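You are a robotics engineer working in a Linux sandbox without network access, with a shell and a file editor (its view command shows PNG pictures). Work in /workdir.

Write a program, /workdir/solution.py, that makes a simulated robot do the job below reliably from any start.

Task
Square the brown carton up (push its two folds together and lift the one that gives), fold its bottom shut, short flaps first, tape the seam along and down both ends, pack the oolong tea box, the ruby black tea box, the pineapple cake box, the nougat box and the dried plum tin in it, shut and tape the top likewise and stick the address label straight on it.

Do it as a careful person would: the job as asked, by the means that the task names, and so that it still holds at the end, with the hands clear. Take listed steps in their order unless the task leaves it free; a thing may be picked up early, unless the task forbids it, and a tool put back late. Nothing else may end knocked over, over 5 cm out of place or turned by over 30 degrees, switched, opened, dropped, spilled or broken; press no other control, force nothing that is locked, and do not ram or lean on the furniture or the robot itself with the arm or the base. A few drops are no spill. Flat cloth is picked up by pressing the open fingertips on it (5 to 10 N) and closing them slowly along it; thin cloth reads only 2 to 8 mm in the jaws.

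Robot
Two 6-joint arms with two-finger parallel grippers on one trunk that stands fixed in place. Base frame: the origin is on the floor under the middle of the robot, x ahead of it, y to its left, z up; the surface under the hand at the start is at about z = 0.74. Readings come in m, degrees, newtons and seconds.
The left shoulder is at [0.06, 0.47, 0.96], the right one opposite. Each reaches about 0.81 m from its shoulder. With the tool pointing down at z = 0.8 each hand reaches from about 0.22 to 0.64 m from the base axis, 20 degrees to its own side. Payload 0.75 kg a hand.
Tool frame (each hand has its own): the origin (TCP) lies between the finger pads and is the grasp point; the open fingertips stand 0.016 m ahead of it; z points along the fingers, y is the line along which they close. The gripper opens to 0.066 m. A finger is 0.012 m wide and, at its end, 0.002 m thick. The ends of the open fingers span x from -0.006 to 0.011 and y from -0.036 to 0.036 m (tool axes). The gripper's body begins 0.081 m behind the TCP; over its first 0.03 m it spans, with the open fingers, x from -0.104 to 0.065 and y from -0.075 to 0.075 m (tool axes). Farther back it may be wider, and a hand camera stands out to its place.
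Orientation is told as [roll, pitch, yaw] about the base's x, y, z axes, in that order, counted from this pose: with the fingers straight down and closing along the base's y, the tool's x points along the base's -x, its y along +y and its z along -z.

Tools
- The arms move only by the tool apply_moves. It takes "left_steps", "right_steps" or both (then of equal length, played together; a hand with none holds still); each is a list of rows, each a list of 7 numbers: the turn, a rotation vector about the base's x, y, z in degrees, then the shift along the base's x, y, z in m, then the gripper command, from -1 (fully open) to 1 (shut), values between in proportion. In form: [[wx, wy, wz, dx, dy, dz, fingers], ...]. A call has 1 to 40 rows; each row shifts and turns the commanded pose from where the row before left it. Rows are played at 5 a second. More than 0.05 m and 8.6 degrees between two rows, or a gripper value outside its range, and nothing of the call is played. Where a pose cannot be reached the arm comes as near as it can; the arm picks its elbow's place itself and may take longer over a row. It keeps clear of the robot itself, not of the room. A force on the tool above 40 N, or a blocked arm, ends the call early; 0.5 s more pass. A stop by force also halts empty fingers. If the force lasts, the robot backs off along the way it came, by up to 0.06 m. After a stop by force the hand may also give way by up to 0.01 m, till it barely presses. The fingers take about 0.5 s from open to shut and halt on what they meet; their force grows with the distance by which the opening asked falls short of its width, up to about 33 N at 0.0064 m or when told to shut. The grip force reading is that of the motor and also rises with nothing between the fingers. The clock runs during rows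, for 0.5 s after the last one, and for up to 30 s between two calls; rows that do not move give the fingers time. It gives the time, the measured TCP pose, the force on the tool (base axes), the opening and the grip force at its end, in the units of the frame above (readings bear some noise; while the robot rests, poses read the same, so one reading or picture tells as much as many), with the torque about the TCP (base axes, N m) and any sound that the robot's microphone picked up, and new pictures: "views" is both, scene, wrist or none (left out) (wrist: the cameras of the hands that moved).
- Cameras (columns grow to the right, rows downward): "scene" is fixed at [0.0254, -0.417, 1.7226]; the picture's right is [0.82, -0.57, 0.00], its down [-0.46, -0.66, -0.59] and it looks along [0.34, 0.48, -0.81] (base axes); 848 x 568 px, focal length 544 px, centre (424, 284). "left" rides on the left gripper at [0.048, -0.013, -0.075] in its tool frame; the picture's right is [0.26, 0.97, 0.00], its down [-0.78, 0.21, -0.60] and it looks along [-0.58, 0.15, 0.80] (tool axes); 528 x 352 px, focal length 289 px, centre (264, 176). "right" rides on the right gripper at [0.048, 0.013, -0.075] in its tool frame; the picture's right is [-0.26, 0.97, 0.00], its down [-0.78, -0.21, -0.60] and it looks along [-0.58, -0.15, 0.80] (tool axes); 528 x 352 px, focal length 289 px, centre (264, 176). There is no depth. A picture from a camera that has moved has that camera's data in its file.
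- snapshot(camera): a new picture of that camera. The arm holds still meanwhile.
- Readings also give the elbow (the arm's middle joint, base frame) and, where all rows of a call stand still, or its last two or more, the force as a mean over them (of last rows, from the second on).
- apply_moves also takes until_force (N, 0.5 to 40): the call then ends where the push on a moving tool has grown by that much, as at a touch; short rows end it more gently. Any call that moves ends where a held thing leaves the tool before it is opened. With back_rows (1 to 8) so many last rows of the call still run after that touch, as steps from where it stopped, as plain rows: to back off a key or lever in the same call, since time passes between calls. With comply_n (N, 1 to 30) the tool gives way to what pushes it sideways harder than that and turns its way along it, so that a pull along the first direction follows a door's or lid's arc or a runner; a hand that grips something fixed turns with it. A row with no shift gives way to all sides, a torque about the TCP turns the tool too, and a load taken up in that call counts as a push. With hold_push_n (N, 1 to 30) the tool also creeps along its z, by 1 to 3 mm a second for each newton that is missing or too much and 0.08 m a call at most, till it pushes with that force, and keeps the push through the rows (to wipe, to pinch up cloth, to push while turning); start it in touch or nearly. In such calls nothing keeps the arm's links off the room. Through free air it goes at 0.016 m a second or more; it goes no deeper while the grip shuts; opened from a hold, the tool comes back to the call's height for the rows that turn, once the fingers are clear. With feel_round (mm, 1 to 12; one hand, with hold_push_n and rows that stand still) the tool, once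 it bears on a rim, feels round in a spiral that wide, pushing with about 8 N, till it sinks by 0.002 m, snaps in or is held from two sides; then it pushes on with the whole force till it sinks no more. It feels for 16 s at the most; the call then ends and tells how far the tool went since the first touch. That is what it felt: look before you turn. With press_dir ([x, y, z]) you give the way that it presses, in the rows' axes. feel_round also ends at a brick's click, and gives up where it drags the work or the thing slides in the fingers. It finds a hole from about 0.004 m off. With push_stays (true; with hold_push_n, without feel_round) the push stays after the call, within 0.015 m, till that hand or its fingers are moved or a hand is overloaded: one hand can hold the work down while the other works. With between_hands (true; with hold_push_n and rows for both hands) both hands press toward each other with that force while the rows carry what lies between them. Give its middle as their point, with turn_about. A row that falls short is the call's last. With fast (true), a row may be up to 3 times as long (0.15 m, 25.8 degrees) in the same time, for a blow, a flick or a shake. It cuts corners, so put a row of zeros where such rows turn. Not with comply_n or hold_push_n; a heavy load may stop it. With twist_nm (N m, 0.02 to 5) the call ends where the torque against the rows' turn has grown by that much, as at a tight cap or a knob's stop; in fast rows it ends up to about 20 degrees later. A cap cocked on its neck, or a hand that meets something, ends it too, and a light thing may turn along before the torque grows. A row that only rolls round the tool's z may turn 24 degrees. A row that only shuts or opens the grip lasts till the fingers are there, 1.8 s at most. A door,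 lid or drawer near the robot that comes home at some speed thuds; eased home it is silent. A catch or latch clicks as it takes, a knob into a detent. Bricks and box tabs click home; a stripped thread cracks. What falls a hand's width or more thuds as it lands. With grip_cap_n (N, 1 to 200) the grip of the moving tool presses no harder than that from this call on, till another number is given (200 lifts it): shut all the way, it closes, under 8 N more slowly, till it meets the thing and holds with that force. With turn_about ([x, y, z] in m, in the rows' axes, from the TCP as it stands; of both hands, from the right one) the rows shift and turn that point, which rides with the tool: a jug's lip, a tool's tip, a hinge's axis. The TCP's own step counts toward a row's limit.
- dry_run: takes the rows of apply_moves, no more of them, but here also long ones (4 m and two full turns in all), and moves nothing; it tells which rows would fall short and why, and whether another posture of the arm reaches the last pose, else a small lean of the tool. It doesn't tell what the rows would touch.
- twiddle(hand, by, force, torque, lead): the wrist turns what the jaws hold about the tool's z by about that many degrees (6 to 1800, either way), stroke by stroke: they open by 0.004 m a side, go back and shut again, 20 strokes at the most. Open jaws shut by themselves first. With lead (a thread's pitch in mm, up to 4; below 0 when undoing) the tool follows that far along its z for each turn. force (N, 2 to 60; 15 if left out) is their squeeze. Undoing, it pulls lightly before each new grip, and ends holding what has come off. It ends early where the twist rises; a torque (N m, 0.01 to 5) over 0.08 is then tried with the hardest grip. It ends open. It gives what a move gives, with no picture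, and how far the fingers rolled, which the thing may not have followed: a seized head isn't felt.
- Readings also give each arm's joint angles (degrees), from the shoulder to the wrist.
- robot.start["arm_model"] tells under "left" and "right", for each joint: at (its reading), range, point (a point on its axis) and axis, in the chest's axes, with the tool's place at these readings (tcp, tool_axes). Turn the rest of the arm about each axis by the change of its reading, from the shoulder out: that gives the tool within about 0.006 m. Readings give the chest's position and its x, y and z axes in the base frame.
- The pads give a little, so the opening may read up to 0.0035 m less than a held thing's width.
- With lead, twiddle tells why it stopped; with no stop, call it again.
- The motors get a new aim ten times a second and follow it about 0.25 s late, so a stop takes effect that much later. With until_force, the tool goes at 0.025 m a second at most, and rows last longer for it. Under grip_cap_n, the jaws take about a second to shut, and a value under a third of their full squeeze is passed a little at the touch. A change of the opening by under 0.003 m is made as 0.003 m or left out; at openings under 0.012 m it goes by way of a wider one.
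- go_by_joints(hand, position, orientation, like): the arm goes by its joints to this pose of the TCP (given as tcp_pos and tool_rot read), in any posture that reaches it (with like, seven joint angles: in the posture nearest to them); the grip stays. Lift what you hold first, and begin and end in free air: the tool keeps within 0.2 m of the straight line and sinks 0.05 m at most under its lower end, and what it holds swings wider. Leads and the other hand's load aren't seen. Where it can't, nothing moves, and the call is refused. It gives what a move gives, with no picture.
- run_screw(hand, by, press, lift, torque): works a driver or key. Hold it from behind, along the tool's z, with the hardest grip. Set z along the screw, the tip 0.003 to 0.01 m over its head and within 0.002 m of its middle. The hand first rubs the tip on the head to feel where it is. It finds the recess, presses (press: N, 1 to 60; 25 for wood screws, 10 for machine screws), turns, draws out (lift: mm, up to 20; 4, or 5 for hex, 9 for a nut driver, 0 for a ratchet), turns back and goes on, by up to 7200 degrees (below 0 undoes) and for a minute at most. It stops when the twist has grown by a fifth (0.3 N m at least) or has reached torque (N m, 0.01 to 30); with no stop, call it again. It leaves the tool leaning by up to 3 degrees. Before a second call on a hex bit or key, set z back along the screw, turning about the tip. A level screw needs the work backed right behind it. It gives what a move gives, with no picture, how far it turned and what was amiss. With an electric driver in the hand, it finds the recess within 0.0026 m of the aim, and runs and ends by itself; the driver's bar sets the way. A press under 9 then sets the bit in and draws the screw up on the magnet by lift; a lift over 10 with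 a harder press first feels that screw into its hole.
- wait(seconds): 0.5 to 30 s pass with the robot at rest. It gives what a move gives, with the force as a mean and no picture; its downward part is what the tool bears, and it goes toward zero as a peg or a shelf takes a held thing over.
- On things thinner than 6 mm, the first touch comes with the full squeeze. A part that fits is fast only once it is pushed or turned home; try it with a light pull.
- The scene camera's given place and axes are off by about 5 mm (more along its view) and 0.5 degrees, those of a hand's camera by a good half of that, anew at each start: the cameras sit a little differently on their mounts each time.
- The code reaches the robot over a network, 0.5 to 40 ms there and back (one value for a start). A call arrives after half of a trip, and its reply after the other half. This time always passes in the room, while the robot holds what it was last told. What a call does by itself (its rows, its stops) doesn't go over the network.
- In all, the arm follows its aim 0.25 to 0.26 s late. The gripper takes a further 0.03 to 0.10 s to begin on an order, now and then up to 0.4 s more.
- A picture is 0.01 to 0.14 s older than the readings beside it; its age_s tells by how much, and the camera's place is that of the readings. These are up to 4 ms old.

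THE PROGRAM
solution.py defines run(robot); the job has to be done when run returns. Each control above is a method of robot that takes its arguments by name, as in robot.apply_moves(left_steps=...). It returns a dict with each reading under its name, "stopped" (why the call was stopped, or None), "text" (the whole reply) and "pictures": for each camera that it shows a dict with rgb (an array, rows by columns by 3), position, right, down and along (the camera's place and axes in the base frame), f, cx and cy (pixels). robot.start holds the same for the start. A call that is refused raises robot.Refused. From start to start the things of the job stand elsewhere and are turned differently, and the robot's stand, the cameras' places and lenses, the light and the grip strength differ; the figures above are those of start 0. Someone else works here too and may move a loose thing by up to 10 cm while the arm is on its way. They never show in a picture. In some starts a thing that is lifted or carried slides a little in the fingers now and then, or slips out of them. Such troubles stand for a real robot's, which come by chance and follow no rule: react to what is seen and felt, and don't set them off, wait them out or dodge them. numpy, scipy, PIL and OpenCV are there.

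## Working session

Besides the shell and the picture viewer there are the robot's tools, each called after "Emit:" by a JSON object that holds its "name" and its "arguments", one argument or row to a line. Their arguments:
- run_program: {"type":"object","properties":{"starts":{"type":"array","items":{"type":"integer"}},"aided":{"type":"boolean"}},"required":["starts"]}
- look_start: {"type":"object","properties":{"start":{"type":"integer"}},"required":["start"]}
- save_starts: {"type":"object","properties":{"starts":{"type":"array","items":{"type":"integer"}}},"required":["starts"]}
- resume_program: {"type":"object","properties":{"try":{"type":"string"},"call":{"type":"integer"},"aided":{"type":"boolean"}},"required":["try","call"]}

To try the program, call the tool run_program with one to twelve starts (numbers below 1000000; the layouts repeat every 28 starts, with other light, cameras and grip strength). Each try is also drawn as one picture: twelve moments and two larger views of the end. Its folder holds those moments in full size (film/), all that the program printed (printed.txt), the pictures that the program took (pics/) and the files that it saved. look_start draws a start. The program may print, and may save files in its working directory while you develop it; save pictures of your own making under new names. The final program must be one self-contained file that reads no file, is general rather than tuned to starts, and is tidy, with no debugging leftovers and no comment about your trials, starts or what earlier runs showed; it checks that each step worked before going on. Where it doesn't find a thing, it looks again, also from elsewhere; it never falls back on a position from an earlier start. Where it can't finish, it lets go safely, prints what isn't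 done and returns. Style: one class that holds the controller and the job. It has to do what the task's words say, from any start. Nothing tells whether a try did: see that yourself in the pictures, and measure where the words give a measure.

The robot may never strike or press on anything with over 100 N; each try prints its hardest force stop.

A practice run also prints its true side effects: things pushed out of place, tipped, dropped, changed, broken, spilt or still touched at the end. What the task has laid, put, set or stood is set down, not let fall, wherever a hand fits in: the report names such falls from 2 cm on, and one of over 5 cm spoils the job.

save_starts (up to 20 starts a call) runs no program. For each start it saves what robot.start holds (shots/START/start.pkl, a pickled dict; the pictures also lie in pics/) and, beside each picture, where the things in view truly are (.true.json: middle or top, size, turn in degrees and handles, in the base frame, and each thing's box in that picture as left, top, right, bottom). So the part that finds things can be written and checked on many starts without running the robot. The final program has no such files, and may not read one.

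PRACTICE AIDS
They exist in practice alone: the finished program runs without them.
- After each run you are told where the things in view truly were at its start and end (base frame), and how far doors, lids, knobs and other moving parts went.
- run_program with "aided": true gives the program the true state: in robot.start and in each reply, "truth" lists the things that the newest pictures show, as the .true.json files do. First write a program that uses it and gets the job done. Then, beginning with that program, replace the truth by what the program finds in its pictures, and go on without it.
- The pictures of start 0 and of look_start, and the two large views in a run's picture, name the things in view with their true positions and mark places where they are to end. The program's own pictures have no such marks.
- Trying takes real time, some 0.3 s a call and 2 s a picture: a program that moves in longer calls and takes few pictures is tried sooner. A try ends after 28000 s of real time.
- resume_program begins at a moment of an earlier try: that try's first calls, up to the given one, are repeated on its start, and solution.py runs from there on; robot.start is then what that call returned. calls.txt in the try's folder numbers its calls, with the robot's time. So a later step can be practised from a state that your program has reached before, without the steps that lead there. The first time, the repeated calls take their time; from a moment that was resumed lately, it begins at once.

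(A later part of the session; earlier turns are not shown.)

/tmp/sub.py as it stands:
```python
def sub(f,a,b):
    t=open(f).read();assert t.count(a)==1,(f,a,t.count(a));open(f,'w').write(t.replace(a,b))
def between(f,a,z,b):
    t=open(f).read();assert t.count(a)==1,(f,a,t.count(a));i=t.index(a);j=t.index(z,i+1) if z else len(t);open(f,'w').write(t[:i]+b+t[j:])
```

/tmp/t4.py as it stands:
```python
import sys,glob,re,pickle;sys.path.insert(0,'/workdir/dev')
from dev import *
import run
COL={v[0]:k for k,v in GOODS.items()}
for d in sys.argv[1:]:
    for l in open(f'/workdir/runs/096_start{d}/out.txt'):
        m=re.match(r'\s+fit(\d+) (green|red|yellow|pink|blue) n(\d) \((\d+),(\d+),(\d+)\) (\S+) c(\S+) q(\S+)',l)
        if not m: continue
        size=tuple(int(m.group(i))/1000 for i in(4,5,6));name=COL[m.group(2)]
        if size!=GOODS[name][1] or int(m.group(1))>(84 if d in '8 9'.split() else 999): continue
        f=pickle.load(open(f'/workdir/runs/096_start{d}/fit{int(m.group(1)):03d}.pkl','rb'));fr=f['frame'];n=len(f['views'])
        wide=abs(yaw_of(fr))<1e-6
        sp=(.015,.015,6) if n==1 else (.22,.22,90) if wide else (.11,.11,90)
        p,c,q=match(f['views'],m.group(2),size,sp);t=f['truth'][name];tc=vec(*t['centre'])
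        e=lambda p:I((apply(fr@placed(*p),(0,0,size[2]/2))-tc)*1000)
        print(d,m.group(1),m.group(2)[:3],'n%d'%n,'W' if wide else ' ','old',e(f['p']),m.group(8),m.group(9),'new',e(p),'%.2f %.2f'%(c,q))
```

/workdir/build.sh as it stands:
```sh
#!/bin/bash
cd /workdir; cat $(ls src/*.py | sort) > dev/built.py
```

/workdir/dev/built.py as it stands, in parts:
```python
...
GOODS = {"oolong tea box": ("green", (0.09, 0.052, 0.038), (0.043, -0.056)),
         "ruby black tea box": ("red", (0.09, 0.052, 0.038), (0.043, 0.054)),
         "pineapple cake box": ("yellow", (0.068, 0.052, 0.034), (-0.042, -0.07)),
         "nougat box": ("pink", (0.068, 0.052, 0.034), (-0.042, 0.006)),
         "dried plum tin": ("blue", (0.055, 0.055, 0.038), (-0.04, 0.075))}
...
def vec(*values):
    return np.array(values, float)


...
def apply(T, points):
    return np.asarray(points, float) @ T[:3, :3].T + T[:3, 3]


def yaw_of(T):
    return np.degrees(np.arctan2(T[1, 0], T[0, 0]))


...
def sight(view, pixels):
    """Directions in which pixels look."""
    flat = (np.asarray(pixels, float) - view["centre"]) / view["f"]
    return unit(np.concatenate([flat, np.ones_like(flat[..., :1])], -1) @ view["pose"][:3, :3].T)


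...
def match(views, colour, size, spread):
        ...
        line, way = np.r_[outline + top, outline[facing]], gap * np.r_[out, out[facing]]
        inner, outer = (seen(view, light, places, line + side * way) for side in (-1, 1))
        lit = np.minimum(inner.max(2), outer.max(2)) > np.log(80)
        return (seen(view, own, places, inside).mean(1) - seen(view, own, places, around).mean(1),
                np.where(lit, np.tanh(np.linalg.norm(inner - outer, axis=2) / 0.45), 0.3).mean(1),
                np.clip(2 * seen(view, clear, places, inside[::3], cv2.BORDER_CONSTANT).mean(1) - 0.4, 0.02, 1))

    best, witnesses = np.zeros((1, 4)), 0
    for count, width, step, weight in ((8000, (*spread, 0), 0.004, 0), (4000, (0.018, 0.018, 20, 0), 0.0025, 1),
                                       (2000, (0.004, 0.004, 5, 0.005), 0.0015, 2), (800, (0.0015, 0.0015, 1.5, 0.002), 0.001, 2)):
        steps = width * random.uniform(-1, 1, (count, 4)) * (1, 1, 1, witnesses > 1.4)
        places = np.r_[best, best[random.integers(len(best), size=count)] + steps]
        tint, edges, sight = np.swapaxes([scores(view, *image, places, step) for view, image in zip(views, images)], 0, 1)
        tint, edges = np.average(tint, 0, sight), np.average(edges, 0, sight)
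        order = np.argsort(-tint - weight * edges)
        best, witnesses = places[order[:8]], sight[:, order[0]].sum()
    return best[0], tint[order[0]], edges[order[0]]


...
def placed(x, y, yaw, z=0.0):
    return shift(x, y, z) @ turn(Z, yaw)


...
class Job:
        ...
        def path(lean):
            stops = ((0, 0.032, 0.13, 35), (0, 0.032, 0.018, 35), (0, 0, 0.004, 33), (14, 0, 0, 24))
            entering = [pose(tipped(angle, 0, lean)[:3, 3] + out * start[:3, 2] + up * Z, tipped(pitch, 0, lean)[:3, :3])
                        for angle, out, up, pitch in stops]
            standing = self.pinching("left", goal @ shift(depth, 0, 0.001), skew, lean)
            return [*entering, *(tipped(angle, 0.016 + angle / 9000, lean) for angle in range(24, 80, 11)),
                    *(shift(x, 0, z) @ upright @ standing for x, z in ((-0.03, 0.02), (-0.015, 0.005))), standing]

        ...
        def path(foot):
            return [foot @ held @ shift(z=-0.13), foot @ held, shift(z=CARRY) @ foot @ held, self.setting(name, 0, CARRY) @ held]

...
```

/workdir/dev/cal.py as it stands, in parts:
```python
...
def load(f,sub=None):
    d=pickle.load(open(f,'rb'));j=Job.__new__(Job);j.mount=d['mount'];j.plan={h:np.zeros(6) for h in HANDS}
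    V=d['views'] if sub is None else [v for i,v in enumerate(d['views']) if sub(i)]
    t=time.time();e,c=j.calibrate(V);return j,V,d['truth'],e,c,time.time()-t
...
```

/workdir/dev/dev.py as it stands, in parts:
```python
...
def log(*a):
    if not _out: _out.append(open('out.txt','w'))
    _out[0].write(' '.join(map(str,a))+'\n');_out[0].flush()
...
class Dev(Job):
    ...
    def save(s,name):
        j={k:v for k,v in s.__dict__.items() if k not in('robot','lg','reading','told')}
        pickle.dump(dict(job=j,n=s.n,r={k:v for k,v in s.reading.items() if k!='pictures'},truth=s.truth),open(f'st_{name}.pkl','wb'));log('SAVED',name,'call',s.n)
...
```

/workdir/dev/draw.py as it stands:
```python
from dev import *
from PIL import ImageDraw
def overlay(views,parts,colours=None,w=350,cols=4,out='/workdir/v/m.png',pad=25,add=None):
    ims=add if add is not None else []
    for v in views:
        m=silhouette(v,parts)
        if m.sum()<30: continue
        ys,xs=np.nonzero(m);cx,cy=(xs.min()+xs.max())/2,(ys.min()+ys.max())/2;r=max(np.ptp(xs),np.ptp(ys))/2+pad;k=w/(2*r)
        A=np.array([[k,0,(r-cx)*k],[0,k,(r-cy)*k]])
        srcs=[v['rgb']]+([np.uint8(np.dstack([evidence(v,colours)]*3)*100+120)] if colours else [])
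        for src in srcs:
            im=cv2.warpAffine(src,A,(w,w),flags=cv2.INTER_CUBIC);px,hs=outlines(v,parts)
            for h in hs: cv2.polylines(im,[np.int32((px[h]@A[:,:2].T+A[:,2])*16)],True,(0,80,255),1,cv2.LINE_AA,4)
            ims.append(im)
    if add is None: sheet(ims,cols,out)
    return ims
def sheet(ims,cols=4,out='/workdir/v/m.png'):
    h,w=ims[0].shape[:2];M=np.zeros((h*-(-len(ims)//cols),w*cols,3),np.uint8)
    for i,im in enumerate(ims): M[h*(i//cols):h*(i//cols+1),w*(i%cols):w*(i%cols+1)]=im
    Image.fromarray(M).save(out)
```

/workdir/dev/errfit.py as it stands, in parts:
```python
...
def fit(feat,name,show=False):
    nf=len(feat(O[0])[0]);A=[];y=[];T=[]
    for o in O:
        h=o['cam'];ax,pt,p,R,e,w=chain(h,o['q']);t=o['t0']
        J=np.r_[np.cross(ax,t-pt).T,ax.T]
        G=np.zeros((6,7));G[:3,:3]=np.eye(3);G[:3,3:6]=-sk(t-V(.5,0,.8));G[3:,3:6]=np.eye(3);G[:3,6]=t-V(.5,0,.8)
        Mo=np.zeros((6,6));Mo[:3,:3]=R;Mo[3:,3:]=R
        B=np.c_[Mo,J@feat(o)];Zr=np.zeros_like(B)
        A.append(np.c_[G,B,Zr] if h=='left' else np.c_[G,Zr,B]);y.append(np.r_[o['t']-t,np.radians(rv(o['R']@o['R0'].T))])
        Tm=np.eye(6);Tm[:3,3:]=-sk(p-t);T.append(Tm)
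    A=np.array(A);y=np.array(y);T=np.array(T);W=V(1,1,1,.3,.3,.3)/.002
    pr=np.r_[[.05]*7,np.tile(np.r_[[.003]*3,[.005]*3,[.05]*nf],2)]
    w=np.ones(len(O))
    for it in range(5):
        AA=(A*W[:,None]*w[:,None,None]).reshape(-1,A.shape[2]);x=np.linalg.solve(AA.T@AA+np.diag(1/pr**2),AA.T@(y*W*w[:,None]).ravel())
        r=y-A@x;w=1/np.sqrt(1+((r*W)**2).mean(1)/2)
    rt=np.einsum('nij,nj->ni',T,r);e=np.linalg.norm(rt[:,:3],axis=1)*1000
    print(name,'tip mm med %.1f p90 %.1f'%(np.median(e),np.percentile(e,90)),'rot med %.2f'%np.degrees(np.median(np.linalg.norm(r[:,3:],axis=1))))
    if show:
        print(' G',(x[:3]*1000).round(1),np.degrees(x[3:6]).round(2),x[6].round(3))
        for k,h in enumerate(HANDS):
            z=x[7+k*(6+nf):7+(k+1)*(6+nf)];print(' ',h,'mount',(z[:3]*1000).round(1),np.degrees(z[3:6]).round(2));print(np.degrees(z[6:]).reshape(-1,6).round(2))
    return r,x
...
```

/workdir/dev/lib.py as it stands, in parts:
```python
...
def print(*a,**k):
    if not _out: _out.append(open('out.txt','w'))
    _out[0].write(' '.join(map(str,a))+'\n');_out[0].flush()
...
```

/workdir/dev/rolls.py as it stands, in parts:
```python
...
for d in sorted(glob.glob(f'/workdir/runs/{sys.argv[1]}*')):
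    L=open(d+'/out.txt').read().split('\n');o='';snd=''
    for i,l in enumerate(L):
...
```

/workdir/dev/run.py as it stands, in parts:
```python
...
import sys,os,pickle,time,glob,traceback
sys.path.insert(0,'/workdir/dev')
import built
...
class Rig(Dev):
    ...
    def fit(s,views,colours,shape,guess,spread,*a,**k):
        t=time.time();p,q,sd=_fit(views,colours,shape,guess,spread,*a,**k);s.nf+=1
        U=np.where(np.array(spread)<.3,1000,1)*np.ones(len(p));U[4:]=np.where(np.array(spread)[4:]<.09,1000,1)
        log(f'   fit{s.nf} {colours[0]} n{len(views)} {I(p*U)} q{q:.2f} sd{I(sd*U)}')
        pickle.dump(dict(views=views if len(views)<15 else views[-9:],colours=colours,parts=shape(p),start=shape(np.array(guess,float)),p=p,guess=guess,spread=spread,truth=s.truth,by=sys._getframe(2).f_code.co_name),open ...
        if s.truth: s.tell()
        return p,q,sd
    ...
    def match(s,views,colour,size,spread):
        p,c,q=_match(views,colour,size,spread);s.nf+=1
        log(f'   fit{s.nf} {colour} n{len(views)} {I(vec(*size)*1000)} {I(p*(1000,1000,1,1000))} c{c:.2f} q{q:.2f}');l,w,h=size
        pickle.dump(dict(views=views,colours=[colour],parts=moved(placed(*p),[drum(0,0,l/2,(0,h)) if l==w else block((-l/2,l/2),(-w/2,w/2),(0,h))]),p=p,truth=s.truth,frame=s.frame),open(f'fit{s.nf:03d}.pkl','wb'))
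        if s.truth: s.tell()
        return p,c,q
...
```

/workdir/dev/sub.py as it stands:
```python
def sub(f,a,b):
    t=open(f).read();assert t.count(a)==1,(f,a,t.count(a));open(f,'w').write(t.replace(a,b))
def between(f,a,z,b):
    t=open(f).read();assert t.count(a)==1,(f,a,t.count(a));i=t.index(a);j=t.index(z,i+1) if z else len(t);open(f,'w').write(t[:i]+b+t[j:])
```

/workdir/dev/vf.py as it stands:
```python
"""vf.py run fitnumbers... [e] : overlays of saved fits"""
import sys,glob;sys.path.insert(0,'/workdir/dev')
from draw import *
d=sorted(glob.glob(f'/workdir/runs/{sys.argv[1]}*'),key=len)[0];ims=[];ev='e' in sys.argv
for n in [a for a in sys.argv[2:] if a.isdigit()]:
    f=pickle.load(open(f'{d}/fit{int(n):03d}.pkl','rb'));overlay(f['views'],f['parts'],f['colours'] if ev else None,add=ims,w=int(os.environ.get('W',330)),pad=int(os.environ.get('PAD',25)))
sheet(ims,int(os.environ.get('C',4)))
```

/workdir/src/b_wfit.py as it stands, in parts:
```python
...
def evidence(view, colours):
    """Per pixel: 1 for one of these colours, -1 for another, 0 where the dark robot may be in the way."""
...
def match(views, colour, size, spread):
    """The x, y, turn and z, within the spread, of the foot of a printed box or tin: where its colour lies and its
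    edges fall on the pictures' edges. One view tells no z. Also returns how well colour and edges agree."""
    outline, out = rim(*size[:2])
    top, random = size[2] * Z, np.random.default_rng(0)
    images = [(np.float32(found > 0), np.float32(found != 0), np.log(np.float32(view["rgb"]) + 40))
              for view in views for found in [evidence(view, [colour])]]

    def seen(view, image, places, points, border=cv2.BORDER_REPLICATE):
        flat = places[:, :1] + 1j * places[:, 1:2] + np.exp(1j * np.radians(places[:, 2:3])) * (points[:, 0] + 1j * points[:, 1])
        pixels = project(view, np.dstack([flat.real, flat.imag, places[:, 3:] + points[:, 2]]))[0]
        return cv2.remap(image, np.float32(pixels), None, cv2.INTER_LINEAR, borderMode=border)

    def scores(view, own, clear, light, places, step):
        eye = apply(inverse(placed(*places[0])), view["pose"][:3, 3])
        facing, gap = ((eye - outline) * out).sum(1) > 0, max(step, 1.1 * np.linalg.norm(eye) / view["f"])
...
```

```bash
cd /workdir && cat /tmp/a.txt /tmp/b.txt | grep -v " n1 "
```

```text
8 41 gre n2 W old (2,0,-2) 0.31 0.54 new (0,0,0) 0.61 0.87
8 42 gre n4 W old (2,1,-2) 0.20 0.52 new (1,1,-1) 0.39 0.84
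8 45 gre n6 W old (1,1,-1) 0.18 0.50 new (1,1,-1) 0.35 0.83
8 48 gre n2   old (1,1,-2) 0.34 0.49 new (1,1,-2) 0.64 0.86
8 54 red n2 W old (1,-1,-1) 0.21 0.57 new (0,1,0) 0.30 0.76
8 55 red n4 W old (1,0,-2) 0.29 0.58 new (1,0,-1) 0.42 0.81
8 56 red n2   old (2,0,-2) 0.37 0.60 new (1,1,-2) 0.52 0.84
8 62 yel n2 W old (1,-1,-2) 0.32 0.64 new (1,-1,-2) 0.36 0.69
8 63 yel n2   old (2,0,-2) 0.43 0.63 new (3,0,-3) 0.50 0.70
8 69 pin n2 W old (-1,0,2) 0.23 0.37 new (0,-1,0) 0.46 0.71
8 70 pin n4 W old (3,-1,-5) 0.29 0.39 new (3,-1,-5) 0.56 0.75
8 73 pin n6 W old (2,0,-2) 0.31 0.40 new (3,-1,-3) 0.61 0.76
8 76 pin n2 W old (27,-282,3) 0.01 0.75 new (27,-282,3) 0.01 0.75
8 77 pin n4 W old (27,-282,2) 0.02 0.72 new (27,-282,2) 0.02 0.72
8 80 pin n6 W old (27,-282,3) 0.02 0.65 new (27,-282,3) 0.02 0.65
9 41 gre n2 W old (-6,5,-2) 0.45 0.80 new (-6,5,-2) 0.45 0.80
9 42 gre n2   old (-5,5,-4) 0.43 0.82 new (-5,5,-4) 0.43 0.82
9 48 red n2 W old (-6,3,-2) 0.49 0.71 new (-6,3,-2) 0.49 0.71
9 49 red n2   old (-4,4,-4) 0.32 0.76 new (-4,4,-4) 0.32 0.76
9 55 yel n2 W old (-5,2,-4) 0.32 0.63 new (-5,3,-5) 0.33 0.64
9 56 yel n2   old (-6,3,-3) 0.23 0.66 new (-6,3,-3) 0.25 0.70
9 62 pin n2 W old (-1,2,-6) 0.37 0.42 new (-7,3,0) 0.71 0.65
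9 63 pin n4 W old (-4,2,-5) 0.38 0.43 new (-5,2,-4) 0.73 0.70
9 66 pin n6 W old (-6,2,-1) 0.37 0.42 new (-6,2,-1) 0.73 0.70
9 69 pin n2 W old (-48,-299,2) 0.00 0.55 new (-48,-280,4) 0.01 0.57
9 70 pin n4 W old (-56,-285,4) 0.02 0.60 new (-56,-285,4) 0.03 0.65
9 73 pin n6 W old (-56,-285,4) 0.01 0.54 new (-57,-285,4) 0.01 0.56
9 78 pin n2 W old (-2,2,-5) 0.37 0.41 new (-7,3,0) 0.74 0.65
9 79 pin n4 W old (-5,2,-4) 0.39 0.42 new (-5,2,-3) 0.76 0.71
9 82 pin n6 W old (-6,2,-1) 0.38 0.41 new (-6,2,-2) 0.76 0.70
1 43 gre n2 W old (3,0,-1) 0.40 0.72 new (2,0,0) 0.48 0.75
1 44 gre n2   old (3,0,-1) 0.43 0.75 new (3,0,-1) 0.55 0.81
1 50 red n2 W old (14,-24,-5) 0.31 0.48 new (14,-24,-5) 0.31 0.48
1 51 red n4 W old (3,0,-1) 0.31 0.70 new (3,0,-1) 0.31 0.70
1 52 red n2   old (3,0,-1) 0.38 0.71 new (3,0,-1) 0.38 0.71
1 58 yel n2 W old (4,0,-2) 0.53 0.73 new (4,0,-2) 0.56 0.74
1 59 yel n2   old (4,0,-2) 0.60 0.74 new (4,0,-2) 0.61 0.74
1 65 pin n2 W old (2,-2,0) 0.41 0.44 new (2,-2,0) 0.41 0.44
1 66 pin n4 W old (3,1,-2) 0.43 0.48 new (3,1,-2) 0.43 0.48
1 69 pin n6 W old (3,1,-1) 0.45 0.49 new (3,1,-1) 0.45 0.49
1 72 pin n2   old (3,1,-1) 0.49 0.49 new (3,1,-1) 0.49 0.49
1 78 blu n2 W old (2,0,-1) 0.46 0.77 new (2,0,0) 0.45 0.78
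1 79 blu n2   old (1,0,0) 0.47 0.75 new (3,1,-2) 0.55 0.76
5 41 gre n2 W old (4,-2,-1) 0.53 0.71 new (4,-2,-1) 0.53 0.71
5 42 gre n2   old (3,-2,-2) 0.47 0.73 new (3,-2,-2) 0.47 0.73
5 48 red n2 W old (3,-3,1) 0.24 0.64 new (3,-3,1) 0.24 0.64
5 49 red n2   old (6,-2,-1) 0.32 0.65 new (7,-1,-1) 0.32 0.65
5 55 yel n2 W old (5,-2,0) 0.35 0.54 new (5,-2,0) 0.35 0.54
5 56 yel n4 W old (4,-2,1) 0.29 0.55 new (4,-2,1) 0.29 0.55
5 59 yel n6 W old (4,-2,1) 0.24 0.54 new (4,-2,1) 0.24 0.54
5 62 yel n2   old (5,-1,-1) 0.23 0.58 new (5,-1,-1) 0.23 0.58
5 68 pin n2 W old (4,-3,1) 0.25 0.47 new (4,-3,1) 0.25 0.47
5 69 pin n4 W old (4,-2,1) 0.35 0.49 new (4,-2,1) 0.35 0.49
5 72 pin n6 W old (4,-3,1) 0.39 0.50 new (4,-3,1) 0.39 0.50
5 75 pin n2   old (5,-2,-4) 0.38 0.49 new (5,-2,-4) 0.38 0.49
5 81 blu n2 W old (4,-2,-1) 0.31 0.51 new (4,-2,-1) 0.31 0.51
5 82 blu n4 W old (3,-3,-1) 0.31 0.49 new (3,-3,-1) 0.31 0.49
5 85 blu n6 W old (4,-2,0) 0.30 0.49 new (4,-2,0) 0.30 0.49
5 88 blu n2   old (3,0,-3) 0.34 0.52 new (3,0,-3) 0.34 0.52
3 51 gre n2 W old (-10,8,-2) 0.61 0.71 new (-10,8,-2) 0.61 0.71
3 52 gre n2   old (-8,7,-5) 0.40 0.61 new (-7,8,-6) 0.42 0.59
3 53 gre n2   old (-8,7,-5) 0.53 0.67 new (-8,7,-5) 0.53 0.67
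3 56 gre n2 W old (-11,8,-1) 0.47 0.75 new (-11,8,-1) 0.47 0.75
3 57 gre n2   old (-8,8,-6) 0.51 0.66 new (-8,8,-6) 0.51 0.66
3 63 red n2 W old (-8,6,-3) 0.24 0.75 new (-8,6,-3) 0.24 0.75
3 64 red n2   old (-7,7,-3) 0.42 0.68 new (-7,7,-3) 0.42 0.68
3 70 yel n2 W old (-8,6,0) 0.60 0.75 new (-8,6,0) 0.60 0.75
3 71 yel n2   old (-6,6,-6) 0.64 0.70 new (-6,6,-6) 0.64 0.70
3 77 pin n2 W old (-8,6,1) 0.46 0.67 new (-8,6,1) 0.46 0.67
3 78 pin n2   old (-6,5,-1) 0.69 0.60 new (-6,5,-1) 0.69 0.60
3 84 blu n2 W old (-10,6,2) 0.59 0.84 new (-10,6,2) 0.59 0.84
3 85 blu n2   old (-9,4,-1) 0.67 0.78 new (-9,4,-1) 0.67 0.78
24 43 gre n2 W old (1,3,0) 0.55 0.61 new (1,3,0) 0.55 0.61
24 44 gre n2   old (-1,4,1) 0.40 0.65 new (-1,4,1) 0.41 0.68
24 50 red n2 W old (6,-6,-4) 0.41 0.68 new (6,-6,-4) 0.41 0.68
24 51 red n2   old (2,5,0) 0.42 0.69 new (2,5,0) 0.42 0.69
24 52 red n2   old (-1,3,5) 0.43 0.69 new (-1,3,5) 0.43 0.69
24 58 yel n2 W old (1,2,5) 0.55 0.68 new (1,2,5) 0.55 0.68
24 59 yel n2   old (1,2,0) 0.47 0.63 new (-1,3,1) 0.47 0.62
24 65 pin n2 W old (5,-4,-3) 0.73 0.64 new (5,-4,-3) 0.73 0.64
24 66 pin n2   old (4,4,-1) 0.81 0.55 new (4,4,-1) 0.81 0.55
24 67 pin n2   old (6,5,-4) 0.60 0.61 new (6,5,-4) 0.60 0.61
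24 73 blu n2 W old (-3,0,2) 0.59 0.68 new (-3,0,2) 0.59 0.68
24 74 blu n2   old (0,1,1) 0.67 0.66 new (0,1,1) 0.67 0.66
```

```bash
cd /workdir && W=250 C=4 python3 dev/vf.py 096_start5 69 82 56 && cp v/m.png v/m1.png && W=250 C=4 python3 dev/vf.py 096_start1 66 && python3 -c "
from PIL import Image
a=Image.open('/workdir/v/m1.png');b=Image.open('/workdir/v/m.png');c=Image.new('RGB',(a.width,a.height+b.height));c.paste(a,(0,0));c.paste(b,(0,a.height));c.save('/workdir/v/m.png')"
```

```text
(no output)
```

View /workdir/v/m.png

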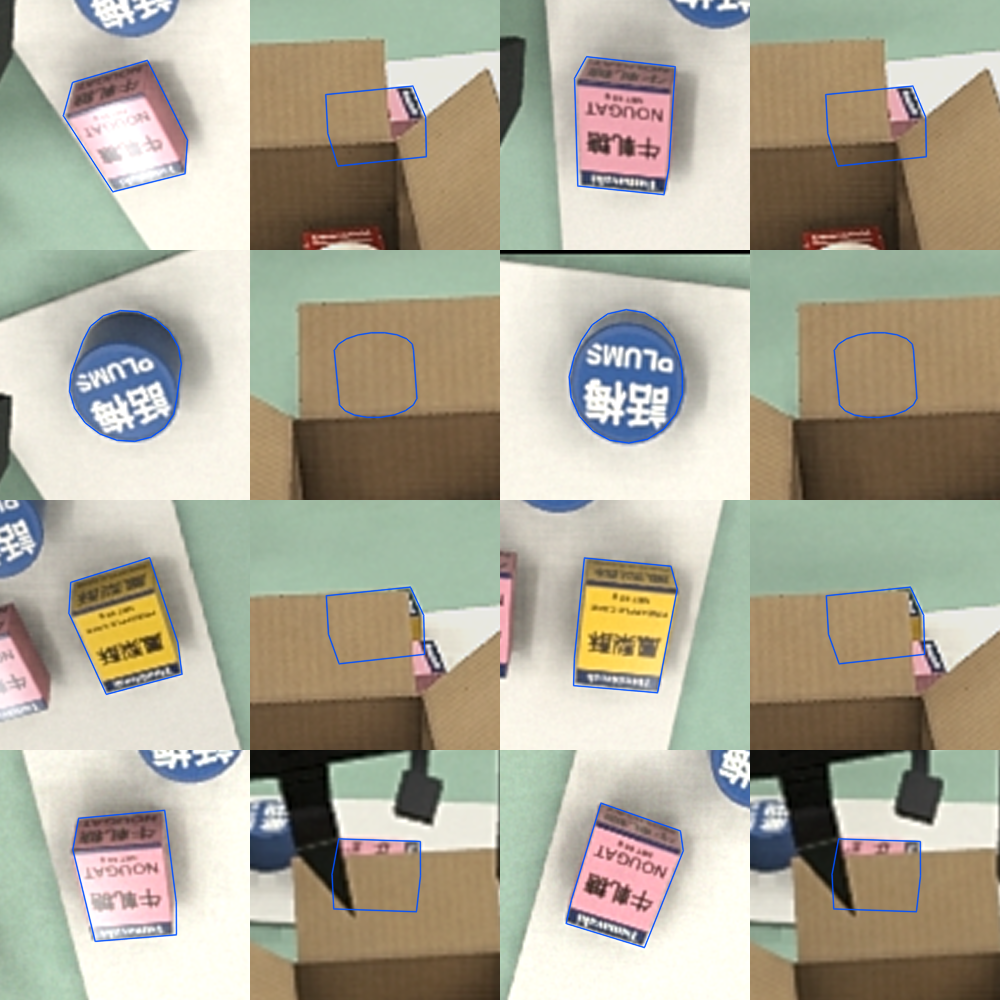

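```bash
cd /workdir && python3 - <<'E'
import sys;sys.path.insert(0,'dev')
from sub import *
sub('src/b_wfit.py','''    images = [(np.float32(found > 0), np.float32(found != 0), np.log(np.float32(view["rgb"]) + 40))
              for view in views for found in [evidence(view, [colour])]]
''','''    images = [(np.float32(own), np.float32(own | (evidence(view, ["card"]) < 0)), np.log(np.float32(view["rgb"]) + 40))
              for view in views for own in [evidence(view, [colour]) > 0]]
''')
sub('src/b_wfit.py','''    edges fall on the pictures' edges. One view tells no z. Also returns how well colour and edges agree."""''','''    edges fall on the pictures' edges. A view counts as far as neither robot nor carton hides the thing, and one
    view tells no z. Also returns how well colour and edges agree."""''')
E
./build.sh;(python3 /tmp/t4.py 8 9 1 15 27 > /tmp/a.txt &  python3 /tmp/t4.py 5 3 24 2 16 4 > /tmp/b.txt; wait); cat /tmp/a.txt /tmp/b.txt | python3 -c "
import sys,re
import numpy as np
R={}
for l in sys.stdin:
    a=l.split();w='W' in a
    if w: a.remove('W')
    R.setdefault(a[0],[]).append((a[1],a[2],a[3],w,np.array(eval(a[5])),float(a[7]),np.array(eval(a[9])),float(a[10]),float(a[11])))
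for d,r in R.items():
    m=np.median([x[6] for x in r if x[2]!='n1'],0)
    print(d,m,' '.join(f'[{x[0]}{x[1]}{x[2]}{\"W\"*x[3]} {np.abs(x[4]-m).max():.0f}>{np.abs(x[6]-m).max():.0f} c{x[7]} q{x[5]}>{x[8]}]' for x in r if x[8]<.6 or np.abs(x[6]-m).max()>4 or x[7]<.25))
"
```

```text
8 [ 2.  0. -1.] [59redn1 5>5 c0.42 q0.5>0.5] [76pinn2W 282>282 c0.01 q0.75>0.75] [77pinn4W 282>282 c0.02 q0.72>0.72] [80pinn6W 282>282 c0.02 q0.65>0.67]
9 [-6.  3. -2.] [52redn1 4>4 c0.4 q0.5>0.5] [56yeln2 1>2 c0.22 q0.66>0.73] [69pinn2W 302>281 c0.0 q0.55>0.6] [70pinn4W 288>292 c0.05 q0.6>0.67] [73pinn6W 288>288 c0.02 q0.54>0.6]
1 [ 3.  0. -1.] [50redn2W 24>24 c0.31 q0.48>0.48] [55redn1 2>2 c0.36 q0.51>0.51] [65pinn2W 2>1 c0.51 q0.44>0.54] [66pinn4W 1>5 c0.57 q0.48>0.6] [69pinn6W 1>5 c0.65 q0.49>0.62]
15 [ 1.  -1.  -0.5] [45gren1 6>6 c0.62 q0.61>0.61] [52redn1 4>4 c0.3 q0.48>0.48] [59yeln1 4>4 c0.94 q0.59>0.59] [73blun1 3>3 c0.43 q0.58>0.58]
27 [ 7.  -4.5 -1. ] [45gren1 7>7 c0.58 q0.68>0.68] [52redn1 5>5 c0.45 q0.52>0.52] [55yeln2W 2>2 c0.19 q0.83>0.83] [73blun1 4>4 c0.43 q0.66>0.66]
5 [ 4. -2.  0.] [45gren1 4>4 c0.63 q0.59>0.59] [48redn2W 1>1 c0.24 q0.64>0.65] [49redn2 2>69 c0.23 q0.65>0.4] [52redn1 8>8 c0.3 q0.49>0.49] [65yeln1 6>6 c0.8 q0.69>0.69] [75pinn2 4>4 c0.59 q0.49>0.55] [78pinn1 6>6 c0.53 q0.6>0.6] [91blun1 5>5 c0.48 q0.54>0.54]
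3 [-8.  6. -2.] [52gren2 3>4 c0.42 q0.61>0.59] [60gren1 7>7 c0.48 q0.57>0.57] [63redn2W 1>1 c0.24 q0.75>0.75] [67redn1 11>11 c0.39 q0.48>0.48] [74yeln1 16>16 c0.74 q0.5>0.5] [81pinn1 6>6 c0.51 q0.67>0.67] [88blun1 6>6 c0.58 q0.6>0.6]
24 [1.  2.5 0.5] [50redn2W 8>8 c0.41 q0.68>0.68] [52redn2 4>4 c0.43 q0.69>0.69] [55redn1 4>4 c0.39 q0.5>0.5] [58yeln2W 4>4 c0.55 q0.68>0.68] [65pinn2W 6>6 c0.73 q0.64>0.64] [66pinn2 3>3 c0.81 q0.55>0.55] [67pinn2 5>5 c0.6 q0.61>0.61] [70pinn1 6>6 c0.38 q0.68>0.68]
2 [ 3.  2. -3.] [52redn1 2>2 c0.39 q0.58>0.58] [55yeln2W 8>8 c0.61 q0.52>0.52] [60yeln1 5>5 c0.7 q0.64>0.64]
16 [3. 2. 1.] [53gren1 3>3 c0.63 q0.58>0.58] [60redn1 3>3 c0.38 q0.45>0.45] [74pinn1 9>9 c0.53 q0.54>0.54] [81blun1 4>4 c0.31 q0.57>0.57]
4 [-3.   1.   1.5] [47gren1 3>3 c0.61 q0.5>0.5] [54redn1 7>7 c0.35 q0.48>0.48]
```

```bash
cd /workdir && PAD=60 W=300 C=4 python3 dev/vf.py 096_start5 49 48 e && cp v/m.png v/m1.png && PAD=60 W=300 C=4 python3 dev/vf.py 096_start1 50 e && python3 -c "
from PIL import Image
a=Image.open('/workdir/v/m1.png');b=Image.open('/workdir/v/m.png');c=Image.new('RGB',(a.width,a.height+b.height));c.paste(a,(0,0));c.paste(b,(0,a.height));c.save('/workdir/v/m.png')"
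```

```text
(no output)
```

View /workdir/v/m.png

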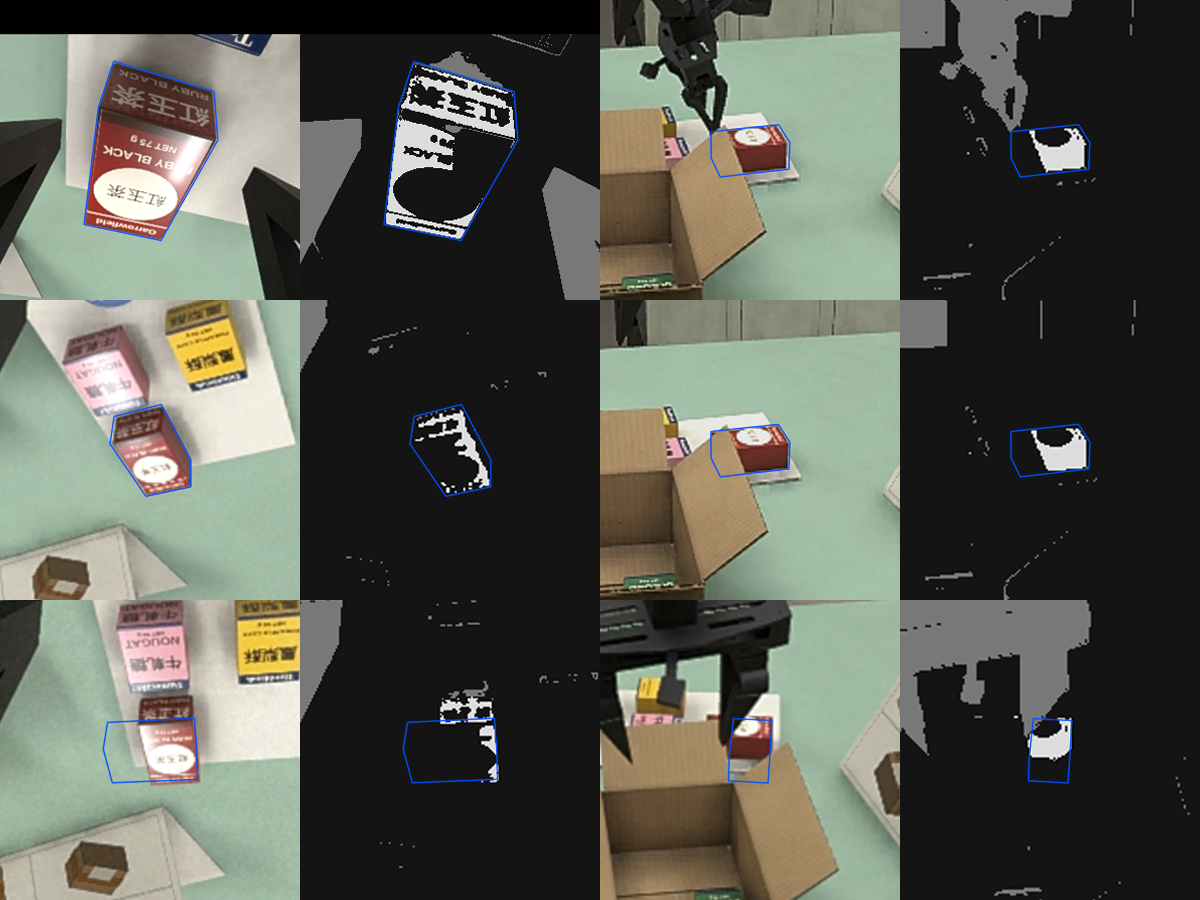

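```bash
cd /workdir && cat > /tmp/t5.py <<'E'
import sys,glob,re,pickle,inspect,time;sys.path.insert(0,'/workdir/dev')
from dev import *
import run,built
COL={v[0]:k for k,v in GOODS.items()}
C=[]
for d in sorted(glob.glob('/workdir/runs/09[56]_start*')):
    if not os.path.exists(d+'/out.txt'): continue
    cs=[]
    for l in open(d+'/out.txt'):
        m=re.match(r'\s+fit(\d+) (green|red|yellow|pink|blue) n(\d) \((\d+),(\d+),(\d+)\) (\S+) c(\S+) q(\S+)',l)
        if not m: continue
        size=tuple(int(m.group(i))/1000 for i in(4,5,6));name=COL[m.group(2)]
        if size!=GOODS[name][1] or m.group(3)!='2' or float(m.group(8))<.08: continue
        f=pickle.load(open(f'{d}/fit{int(m.group(1)):03d}.pkl','rb'));fr=f['frame']
        if not f['truth']: continue
        cs.append([d[-9:]+':'+m.group(1),f['views'],m.group(2),size,(.22,.22,90) if abs(yaw_of(fr))<1e-6 else (.11,.11,90),fr,vec(*f['truth'][name]['centre']),apply(fr@placed(*f['p']),(0,0,size[2]/2))])
    if cs:
        off=np.median([c[7]-c[6] for c in cs],0)
        for c in cs: c[6]=c[6]+off
        C+=cs
src=inspect.getsource(built.match)
V={'base':[],
 'k40':[('places[order[:8]]','places[order[:count // 200]]')],
 'k40w':[('places[order[:8]]','places[order[:count // 200]]'),('0.004, 0), (4000','0.004, 0.7), (4000')],
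 'k40ws':[('places[order[:8]]','places[order[:count // 200]]'),('0.004, 0), (4000','0.004, 0.7), (4000'),('np.argsort(-tint - weight * edges)','np.argsort(-tint - weight * edges - 0.15 * sight.sum(0))')],
 'k40s':[('places[order[:8]]','places[order[:count // 200]]'),('np.argsort(-tint - weight * edges)','np.argsort(-tint - weight * edges - 0.15 * sight.sum(0))')],
}
for k in sys.argv[1:]:
    s=src
    for a,b in V[k]: assert a in s,a;s=s.replace(a,b)
    g=dict(vars(built));exec(s,g);E=[];t=time.time()
    for n,views,col,size,sp,fr,tc,_ in C:
        p,c,q=g['match'](views,col,size,sp);E.append((np.linalg.norm((apply(fr@placed(*p),(0,0,size[2]/2))-tc)[:2])*1000,c,q,n))
    e=np.array([x[0] for x in E])
    print(k,len(E),'med %.1f p90 %.1f'%(np.median(e),np.percentile(e,90)),'t%.2f'%((time.time()-t)/len(E)),' '.join(f'[{n} {x:.0f} c{c:.2f} q{q:.2f}]' for x,c,q,n in E if x>5.5 or q<.55 or c<.2),flush=True)
E
(python3 /tmp/t5.py base k40 k40s > /tmp/a.txt &  python3 /tmp/t5.py k40w k40ws > /tmp/b.txt; wait); cat /tmp/a.txt /tmp/b.txt
```

```text
base 156 med 1.1 p90 2.7 t0.49 [95_start1:45 20 c0.41 q0.50] [95_start1:46 18 c0.42 q0.50] [95_start1:57 1 c0.56 q0.53] [95_start2:47 10 c0.61 q0.57] [96_start1:50 27 c0.31 q0.48] [96_start1:65 2 c0.51 q0.54] [96_start2:55 9 c0.61 q0.52] [6_start24:50 10 c0.41 q0.68] [6_start24:65 8 c0.73 q0.64] [6_start24:66 3 c0.81 q0.55] [6_start27:55 1 c0.19 q0.83] [96_start5:49 70 c0.23 q0.40] [96_start5:75 3 c0.59 q0.55]
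k40 156 med 1.3 p90 2.7 t0.51 [95_start1:45 21 c0.44 q0.48] [95_start1:46 19 c0.40 q0.51] [95_start1:57 1 c0.56 q0.53] [95_start2:47 9 c0.55 q0.66] [96_start1:50 26 c0.30 q0.49] [96_start1:65 2 c0.51 q0.54] [96_start2:55 9 c0.53 q0.66] [6_start24:50 8 c0.41 q0.67] [6_start24:58 6 c0.55 q0.68] [6_start24:65 9 c0.73 q0.64] [6_start24:66 3 c0.81 q0.55] [6_start24:67 8 c0.57 q0.65] [6_start27:55 1 c0.19 q0.83] [96_start5:75 3 c0.60 q0.53]
k40s 156 med 1.3 p90 2.7 t0.48 [95_start1:44 27 c0.30 q0.47] [95_start1:45 19 c0.44 q0.50] [95_start1:46 19 c0.45 q0.51] [95_start1:57 1 c0.56 q0.53] [95_start2:47 9 c0.55 q0.66] [96_start1:50 28 c0.32 q0.49] [96_start1:65 2 c0.51 q0.54] [96_start2:55 9 c0.53 q0.66] [6_start24:50 8 c0.41 q0.67] [6_start24:58 6 c0.55 q0.68] [6_start24:65 9 c0.73 q0.64] [6_start24:66 3 c0.81 q0.55] [6_start24:67 8 c0.57 q0.65] [6_start27:55 1 c0.19 q0.83] [96_start5:75 4 c0.58 q0.54]
k40w 156 med 1.2 p90 2.7 t0.48 [95_start1:45 20 c0.44 q0.54] [95_start1:46 19 c0.41 q0.52] [95_start1:57 1 c0.56 q0.53] [96_start1:65 1 c0.51 q0.54] [6_start24:50 9 c0.42 q0.68] [6_start24:65 7 c0.73 q0.63] [6_start24:67 8 c0.56 q0.65] [6_start27:55 1 c0.18 q0.83] [96_start4:57 9 c0.61 q0.70] [96_start5:75 3 c0.60 q0.53]
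k40ws 156 med 1.2 p90 2.7 t0.51 [95_start1:45 29 c0.27 q0.62] [95_start1:46 19 c0.40 q0.52] [95_start1:57 1 c0.54 q0.54] [96_start1:65 1 c0.51 q0.54] [6_start24:50 9 c0.42 q0.68] [6_start24:65 7 c0.73 q0.63] [6_start24:67 8 c0.56 q0.65] [6_start27:55 1 c0.18 q0.83] [96_start4:57 9 c0.61 q0.70] [96_start5:75 4 c0.58 q0.54]
```

```bash
cd /workdir && python3 - <<'E'
import sys;sys.path.insert(0,'dev')
from sub import *
sub('src/b_wfit.py','places[order[:8]]','places[order[:count // 200]]')
sub('src/b_wfit.py','0.004, 0), (4000','0.004, 0.7), (4000')
E
awk '/SAVED closed call/{f=1} f' runs/096_start4/out.txt | cut -c1-170 | head -120; for s in 1 2 3 5 8 9 15 16 24 27; do echo $s $(grep -B3 -E "SAVED (turned|spread|dried)" runs/096_start$s/out.txt | grep -o "card n. ([0-9]*,-\?[0-9]*,-\?[0-9]*" | uniq); done
```

```text
SAVED closed call 320
  swing left (-28,5,135,63,-33,101)
  swing right (38,3,137,-37,-25,-117)
[323] 452s quarter_turn l:(391,164,847) e(0,-1,0) r(0,0,0) F(-3,1,2) w20 r:(373,-141,850) e(0,0,2) r(0,0,0) F(-2,-2,3) w20 
[325] 455s quarter_turn l:(396,143,847) e(8,9,0) r(0,0,2) F(-3,14,4) w19 r:(380,-120,844) e(5,-8,-4) r(0,1,-2) F(-4,-13,5) w19 
[326] 462s quarter_turn l:(398,144,822) e(7,9,2) r(0,0,0) F(-5,14,6) w19 r:(380,-120,817) e(3,-8,-3) r(0,0,0) F(-4,-12,5) w19 
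[327] 464s quarter_turn l:(392,165,819) e(-1,1,-1) r(0,0,0) F(5,-2,-5) w20 r:(374,-142,816) e(-2,0,-3) r(0,1,0) F(4,3,-3) w20 
[328] 469s quarter_turn l:(390,169,851) e(-1,0,1) r(0,0,0) F(1,0,2) w20 r:(373,-148,847) e(0,-1,-3) r(0,0,0) F(1,1,3) w20 
[329] 470s quarter_turn l:(389,164,820) e(-1,-1,2) r(0,0,0) F(-3,2,3) w20 r:(373,-142,817) e(0,0,-1) r(0,0,0) F(-2,-2,4) w20 
[331] 472s quarter_turn l:(395,143,816) e(6,9,-2) r(0,0,1) F(-4,12,5) w20 r:(379,-121,814) e(4,-9,-4) r(0,1,-2) F(-3,-13,5) w19 
[332] 480s quarter_turn l:(375,121,810) e(6,9,-1) r(0,0,0) F(-6,12,6) w19 r:(373,-143,810) e(4,-9,-1) r(-1,1,0) F(-5,-13,5) w19 
[333] 482s quarter_turn l:(368,143,809) e(-1,1,-3) r(0,0,0) F(4,-2,-4) w20 r:(366,-164,809) e(-3,0,-3) r(0,1,0) F(4,3,-4) w20 
[334] 484s turn_over l:(370,163,970) e(1,1,-3) r(0,0,0) F(-1,0,-3) w20 r:(369,-184,969) e(0,1,-4) r(0,1,0) F(-2,1,-2) w20 
  swing left (-57,-4,83,0,92,15)
  swing right (40,0,78,6,95,-55)
   fit35 card n3 (378,-8,3,90,1,3,-2,0) q0.42 sd(1,1,0,1,1,2,1,2)
       carton(460,-14,792,-89,90) ftf=-0 
   fit36 card n3 (380,-15,2,89,1,-2,-1,4) q0.39 sd(1,1,0,1,1,2,1,2)
   fit37 card n3 (377,-8,2,85,2,6,-3,-5) q0.46 sd(1,1,0,1,1,2,1,2)
   fit38 card n3 (382,-13,1,87,-1,2,2,0) q0.48 sd(1,1,0,1,1,1,1,2)
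SAVED turned call 341
[343] 503s spread_flaps l:(380,152,852) e(2,-2,4) r(-1,0,0) F(1,-2,5) w66 r:(386,-178,851) e(0,3,3) r(0,0,0) F(0,1,4) w66 
[344] 505s spread_flaps l:(380,159,978) e(1,2,-2) r(0,0,0) F(-1,0,-3) w66 r:(387,-185,978) e(1,-1,-2) r(0,0,0) F(0,0,-3) w66 
[346] 513s spread_flaps l:(514,-3,858) e(5,-2,12) r(-1,-1,0) F(-6,4,5) w0 r:(254,-25,848) e(-1,1,2) r(0,0,0) F(0,-1,5) w0 
[347] 515s spread_flaps l:(513,1,975) e(1,2,-3) r(0,0,0) F(-1,1,-3) w0 r:(251,-25,978) e(-1,0,0) r(0,0,0) F(-1,0,-4) w0 
[348] 517s spread_flaps l:(511,149,977) e(-1,0,-1) r(0,0,0) F(8,-3,-1) w0 r:(251,-174,979) e(-2,1,1) r(0,0,0) F(3,4,-1) w0 
   fit39 card n3 (385,-14,-2,89,-55,-54,-53,-50) q0.32 sd(0,1,0,0,1,1,2,1)
       carton(463,-19,792,-91,90) Ktf=-56 ftf=-53 ltf=-54 rtf=-54 
   fit40 card n3 (385,-14,-2,89,-55,-54,-53,-50) q0.32 sd(0,1,0,0,1,1,2,1)
SAVED spread call 354
   fit41 card n2 (385,-8,-2,90,-55,-57,-51,-56) q0.35 sd(1,1,0,1,2,2,2,1)
   fit42 card n2 (385,-8,-2,90,-55,-57,-51,-56) q0.35 sd(1,1,0,1,2,2,2,1)
   fit43 green n2 (90,52,38) (95,73,6,1) c0.51 q0.72
     -> (553,339,767) 6 guess (458,265,766)
[364] 530s approach l:(501,333,832) e(0,-1,0) r(0,0,0) F(1,-1,2) w66 
   fit44 green n2 (90,52,38) (0,2,0,2) c0.43 q0.71
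     -> (553,340,769) 5 guess (553,339,767)
[367] 532s pick l:(541,340,820) e(0,1,1) r(0,0,0) F(-6,2,0) w66 
[368] 533s descend l:(550,341,790) e(0,1,0) r(0,0,0) F(-5,1,2) w66 
[369] 534s descend l:(553,341,781) e(1,1,1) r(0,0,0) F(-5,2,3) w66 
[371] 538s pick l:(552,342,957) e(0,2,-4) r(0,0,0) F(1,0,-4) w51 
[372] 542s set_down l:(372,-2,962) e(-3,1,-3) r(0,0,0) F(-5,7,-3) w51 
[373] 543s set_down l:(372,-43,924) e(-1,-1,-1) r(0,0,0) F(-5,7,0) w51 
   fit45 card n2 (385,-7,-2,89,-57,-57,-49,-56) q0.33 sd(1,1,0,1,3,4,2,1)
       tea(379,-41,909,178,17) 
   fit46 card n2 (385,-7,-2,89,-57,-57,-49,-56) q0.33 sd(1,1,0,1,3,4,2,1)
   fit47 green n1 (90,52,38) (-6,-3,0,0) c0.61 q0.50
     -> (373,-38,911) -92 guess (376,-43,912)
[376] 545s set_down l:(375,-47,925) e(-1,1,-1) r(0,0,0) F(-5,8,-2) w51 
[377] 546s set_down l:(393,-48,855) e(0,0,-1) r(0,0,0) F(0,-1,1) w51 
[378] 548s set_down l:(418,-70,807) e(0,0,-1) r(0,0,0) F(-6,9,0) w51 
[379] 549s set_down l:(420,-69,788) e(2,1,2) r(0,0,0) F(1,-2,4) w51 
[381] 554s set_down l:(379,-9,964) e(1,-1,-2) r(0,0,0) F(5,-8,0) w60 
       carton(469,-20,792,-91,90) tea(428,-67,766,178,0) 
SAVED oolong call 382
   fit48 card n2 (391,-8,-2,90,-57,-59,-49,-56) q0.37 sd(1,1,0,1,2,2,2,1)
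   fit49 card n2 (391,-8,-2,90,-57,-59,-49,-56) q0.37 sd(1,1,0,1,2,2,2,1)
   fit50 red n2 (90,52,38) (105,-21,6,1) c0.34 q0.81
     -> (563,245,767) 6 guess (458,265,766)
[392] 565s approach l:(511,239,833) e(1,-1,1) r(0,0,0) F(2,-1,2) w66 
   fit51 red n2 (90,52,38) (-1,2,0,3) c0.41 q0.75
     -> (561,246,770) 5 guess (563,245,767)
[395] 566s pick l:(549,246,820) e(-1,1,1) r(0,0,0) F(-6,3,1) w66 
[396] 567s descend l:(560,246,791) e(1,0,0) r(0,0,0) F(-6,3,2) w66 
[397] 568s descend l:(562,247,782) e(1,0,1) r(0,0,0) F(-6,3,1) w66 
[399] 572s pick l:(561,247,956) e(0,1,-5) r(0,0,0) F(-1,1,-4) w51 
[400] 575s set_down l:(384,85,965) e(0,1,0) r(0,0,0) F(-4,7,-2) w51 
[401] 576s set_down l:(381,44,924) e(-1,0,-1) r(0,0,0) F(-4,8,-3) w51 
   fit52 card n2 (392,-8,-2,90,-59,-59,-49,-56) q0.35 sd(1,1,0,1,2,4,2,1)
       tea(388,40,909,-17,17) 
   fit53 card n2 (392,-8,-2,90,-59,-59,-49,-56) q0.36 sd(1,1,0,1,2,4,2,1)
   fit54 red n1 (90,52,38) (4,3,-1,0) c0.35 q0.48
     -> (384,48,911) 74 guess (385,44,912)
[404] 578s set_down l:(384,39,924) e(-1,-1,-1) r(0,0,0) F(-4,9,-2) w51 
[405] 579s set_down l:(402,39,855) e(0,-1,-1) r(0,0,0) F(-5,8,-1) w51 
[406] 581s set_down l:(429,38,807) e(0,-2,-1) r(0,0,0) F(-7,10,0) w51 
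[407] 582s set_down l:(429,38,788) e(0,-3,2) r(0,0,0) F(-3,2,3) w51 
[409] 587s set_down l:(387,80,964) e(1,0,-2) r(0,0,0) F(4,-9,0) w60 
       carton(475,-20,792,-93,90) tea(431,-66,766,176,0) tea(436,36,766,-1,0) 
SAVED ruby call 410
   fit55 card n2 (397,-7,-3,89,-59,-60,-50,-56) q0.40 sd(1,1,0,1,2,2,2,1)
   fit56 card n2 (396,-6,-3,89,-59,-60,-50,-56) q0.40 sd(1,1,0,1,2,2,2,1)
   fit57 yellow n2 (68,52,34) (-18,63,5,1) c0.63 q0.77
     -> (440,329,765) 5 guess (458,265,764)
[420] 598s approach l:(387,322,828) e(-1,-2,0) r(0,0,0) F(1,-1,2) w66 
   fit58 yellow n2 (68,52,34) (1,0,0,-1) c0.48 q0.73
     -> (441,329,764) 5 guess (440,329,765)
[424] 600s pick l:(429,329,813) e(-1,1,0) r(0,0,0) F(-4,2,1) w66 
[425] 602s descend l:(439,330,784) e(0,1,0) r(0,0,0) F(-4,1,2) w66 
[426] 603s descend l:(442,330,775) e(0,1,0) r(0,0,0) F(-4,2,2) w66 
[428] 606s pick l:(442,330,953) e(1,1,-2) r(0,0,0) F(0,-1,-4) w50 
[429] 610s set_down l:(396,-1,954) e(-1,1,-1) r(0,1,0) F(-7,7,-3) w50 
[430] 611s set_down l:(393,-40,914) e(-1,1,-1) r(0,0,0) F(-8,10,-2) w50 
   fit59 card n2 (397,-6,-4,89,-60,-60,-51,-57) q0.39 sd(1,1,0,1,2,4,2,1)
       cake(397,-37,903,177,0) 
   fit60 card n2 (397,-6,-4,89,-59,-60,-51,-57) q0.39 sd(1,1,0,1,2,4,2,1)
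   fit61 yellow n1 (68,52,34) (-7,0,1,0) c0.78 q0.72
     -> (394,-33,904) -93 guess (393,-40,903)
[433] 613s set_down l:(394,-49,915) e(-1,0,0) r(0,0,0) F(-8,10,-2) w50 
[434] 615s set_down l:(385,-48,849) e(3,-1,1) r(0,0,0) F(-2,1,2) w50 
[434] 615s set_down l:(385,-48,849) e(3,-1,1) r(0,0,0) F(-2,1,2) w50 
# trying again: the left hand cannot reach
#   line [1574, 1481, 1452, 652]
       cake(387,-44,837,176,9) 
[436] 617s withdraw l:(385,-44,916) e(3,3,-1) r(0,0,0) F(-7,9,-3) w50 
  swing left (-52,43,28,-18,88,40)
  [437] !! stopped (left hand): the force on the tool passed its limit at 40 N (the readings are from after the stop); the commanded pose is now the measured one
[438] 619s withdraw r:(351,-209,1148) e(0,-3,2) r(0,0,0) F(-5,-3,-4) w66 
  swing right (39,1,69,6,100,-54)
   fit62 card n2 (397,-6,-4,89,-60,-60,-51,-57) q0.38 sd(1,1,0,1,2,4,2,1)
       cake(389,-42,926,176,7) 
   fit63 card n2 (397,-6,-4,89,-60,-60,-51,-57) q0.38 sd(1,1,0,1,2,4,2,1)
[444] 624s set_down l:(406,-11,815) e(9,-11,-140) r(10,8,1) F(-10,11,7) w50 
  [445] !! left hand out of reach, approached as far as the arm can: row 2 (row 2: joint 2 at its end (1 is at the shoulder); short by 0.02 m and 0.0 degrees)
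[445] 625s set_down l:(409,-28,818) e(0,0,0) r(0,0,0) F(-10,14,3) w50 
# trying again: the left hand is out of reach
#   line [1574, 1481, 1442, 654, 683]
       cake(409,-20,809,179,1) 
[446] 625s withdraw l:(409,-28,818) e(0,0,0) r(0,0,0) F(-10,14,3) w50 
  swing left (-51,42,21,-11,88,40)
1 card n3 (381,19,2 card n3 (382,15,0
2 card n3 (377,36,2 card n3 (378,30,0
3 card n3 (374,17,1 card n3 (374,16,-1
5 card n3 (377,22,1 card n3 (374,19,1 card n3 (378,21,0
8 card n3 (378,35,2 card n3 (378,34,0
9 card n3 (405,35,1 card n3 (401,33,2 card n3 (406,33,0
15 card n3 (378,6,1 card n3 (379,4,0 card n3 (379,5,0
16 card n3 (376,61,0 card n3 (380,59,-3
24 card n3 (381,37,2 card n3 (384,34,0
27 card n3 (377,57,2 card n3 (377,56,1
```

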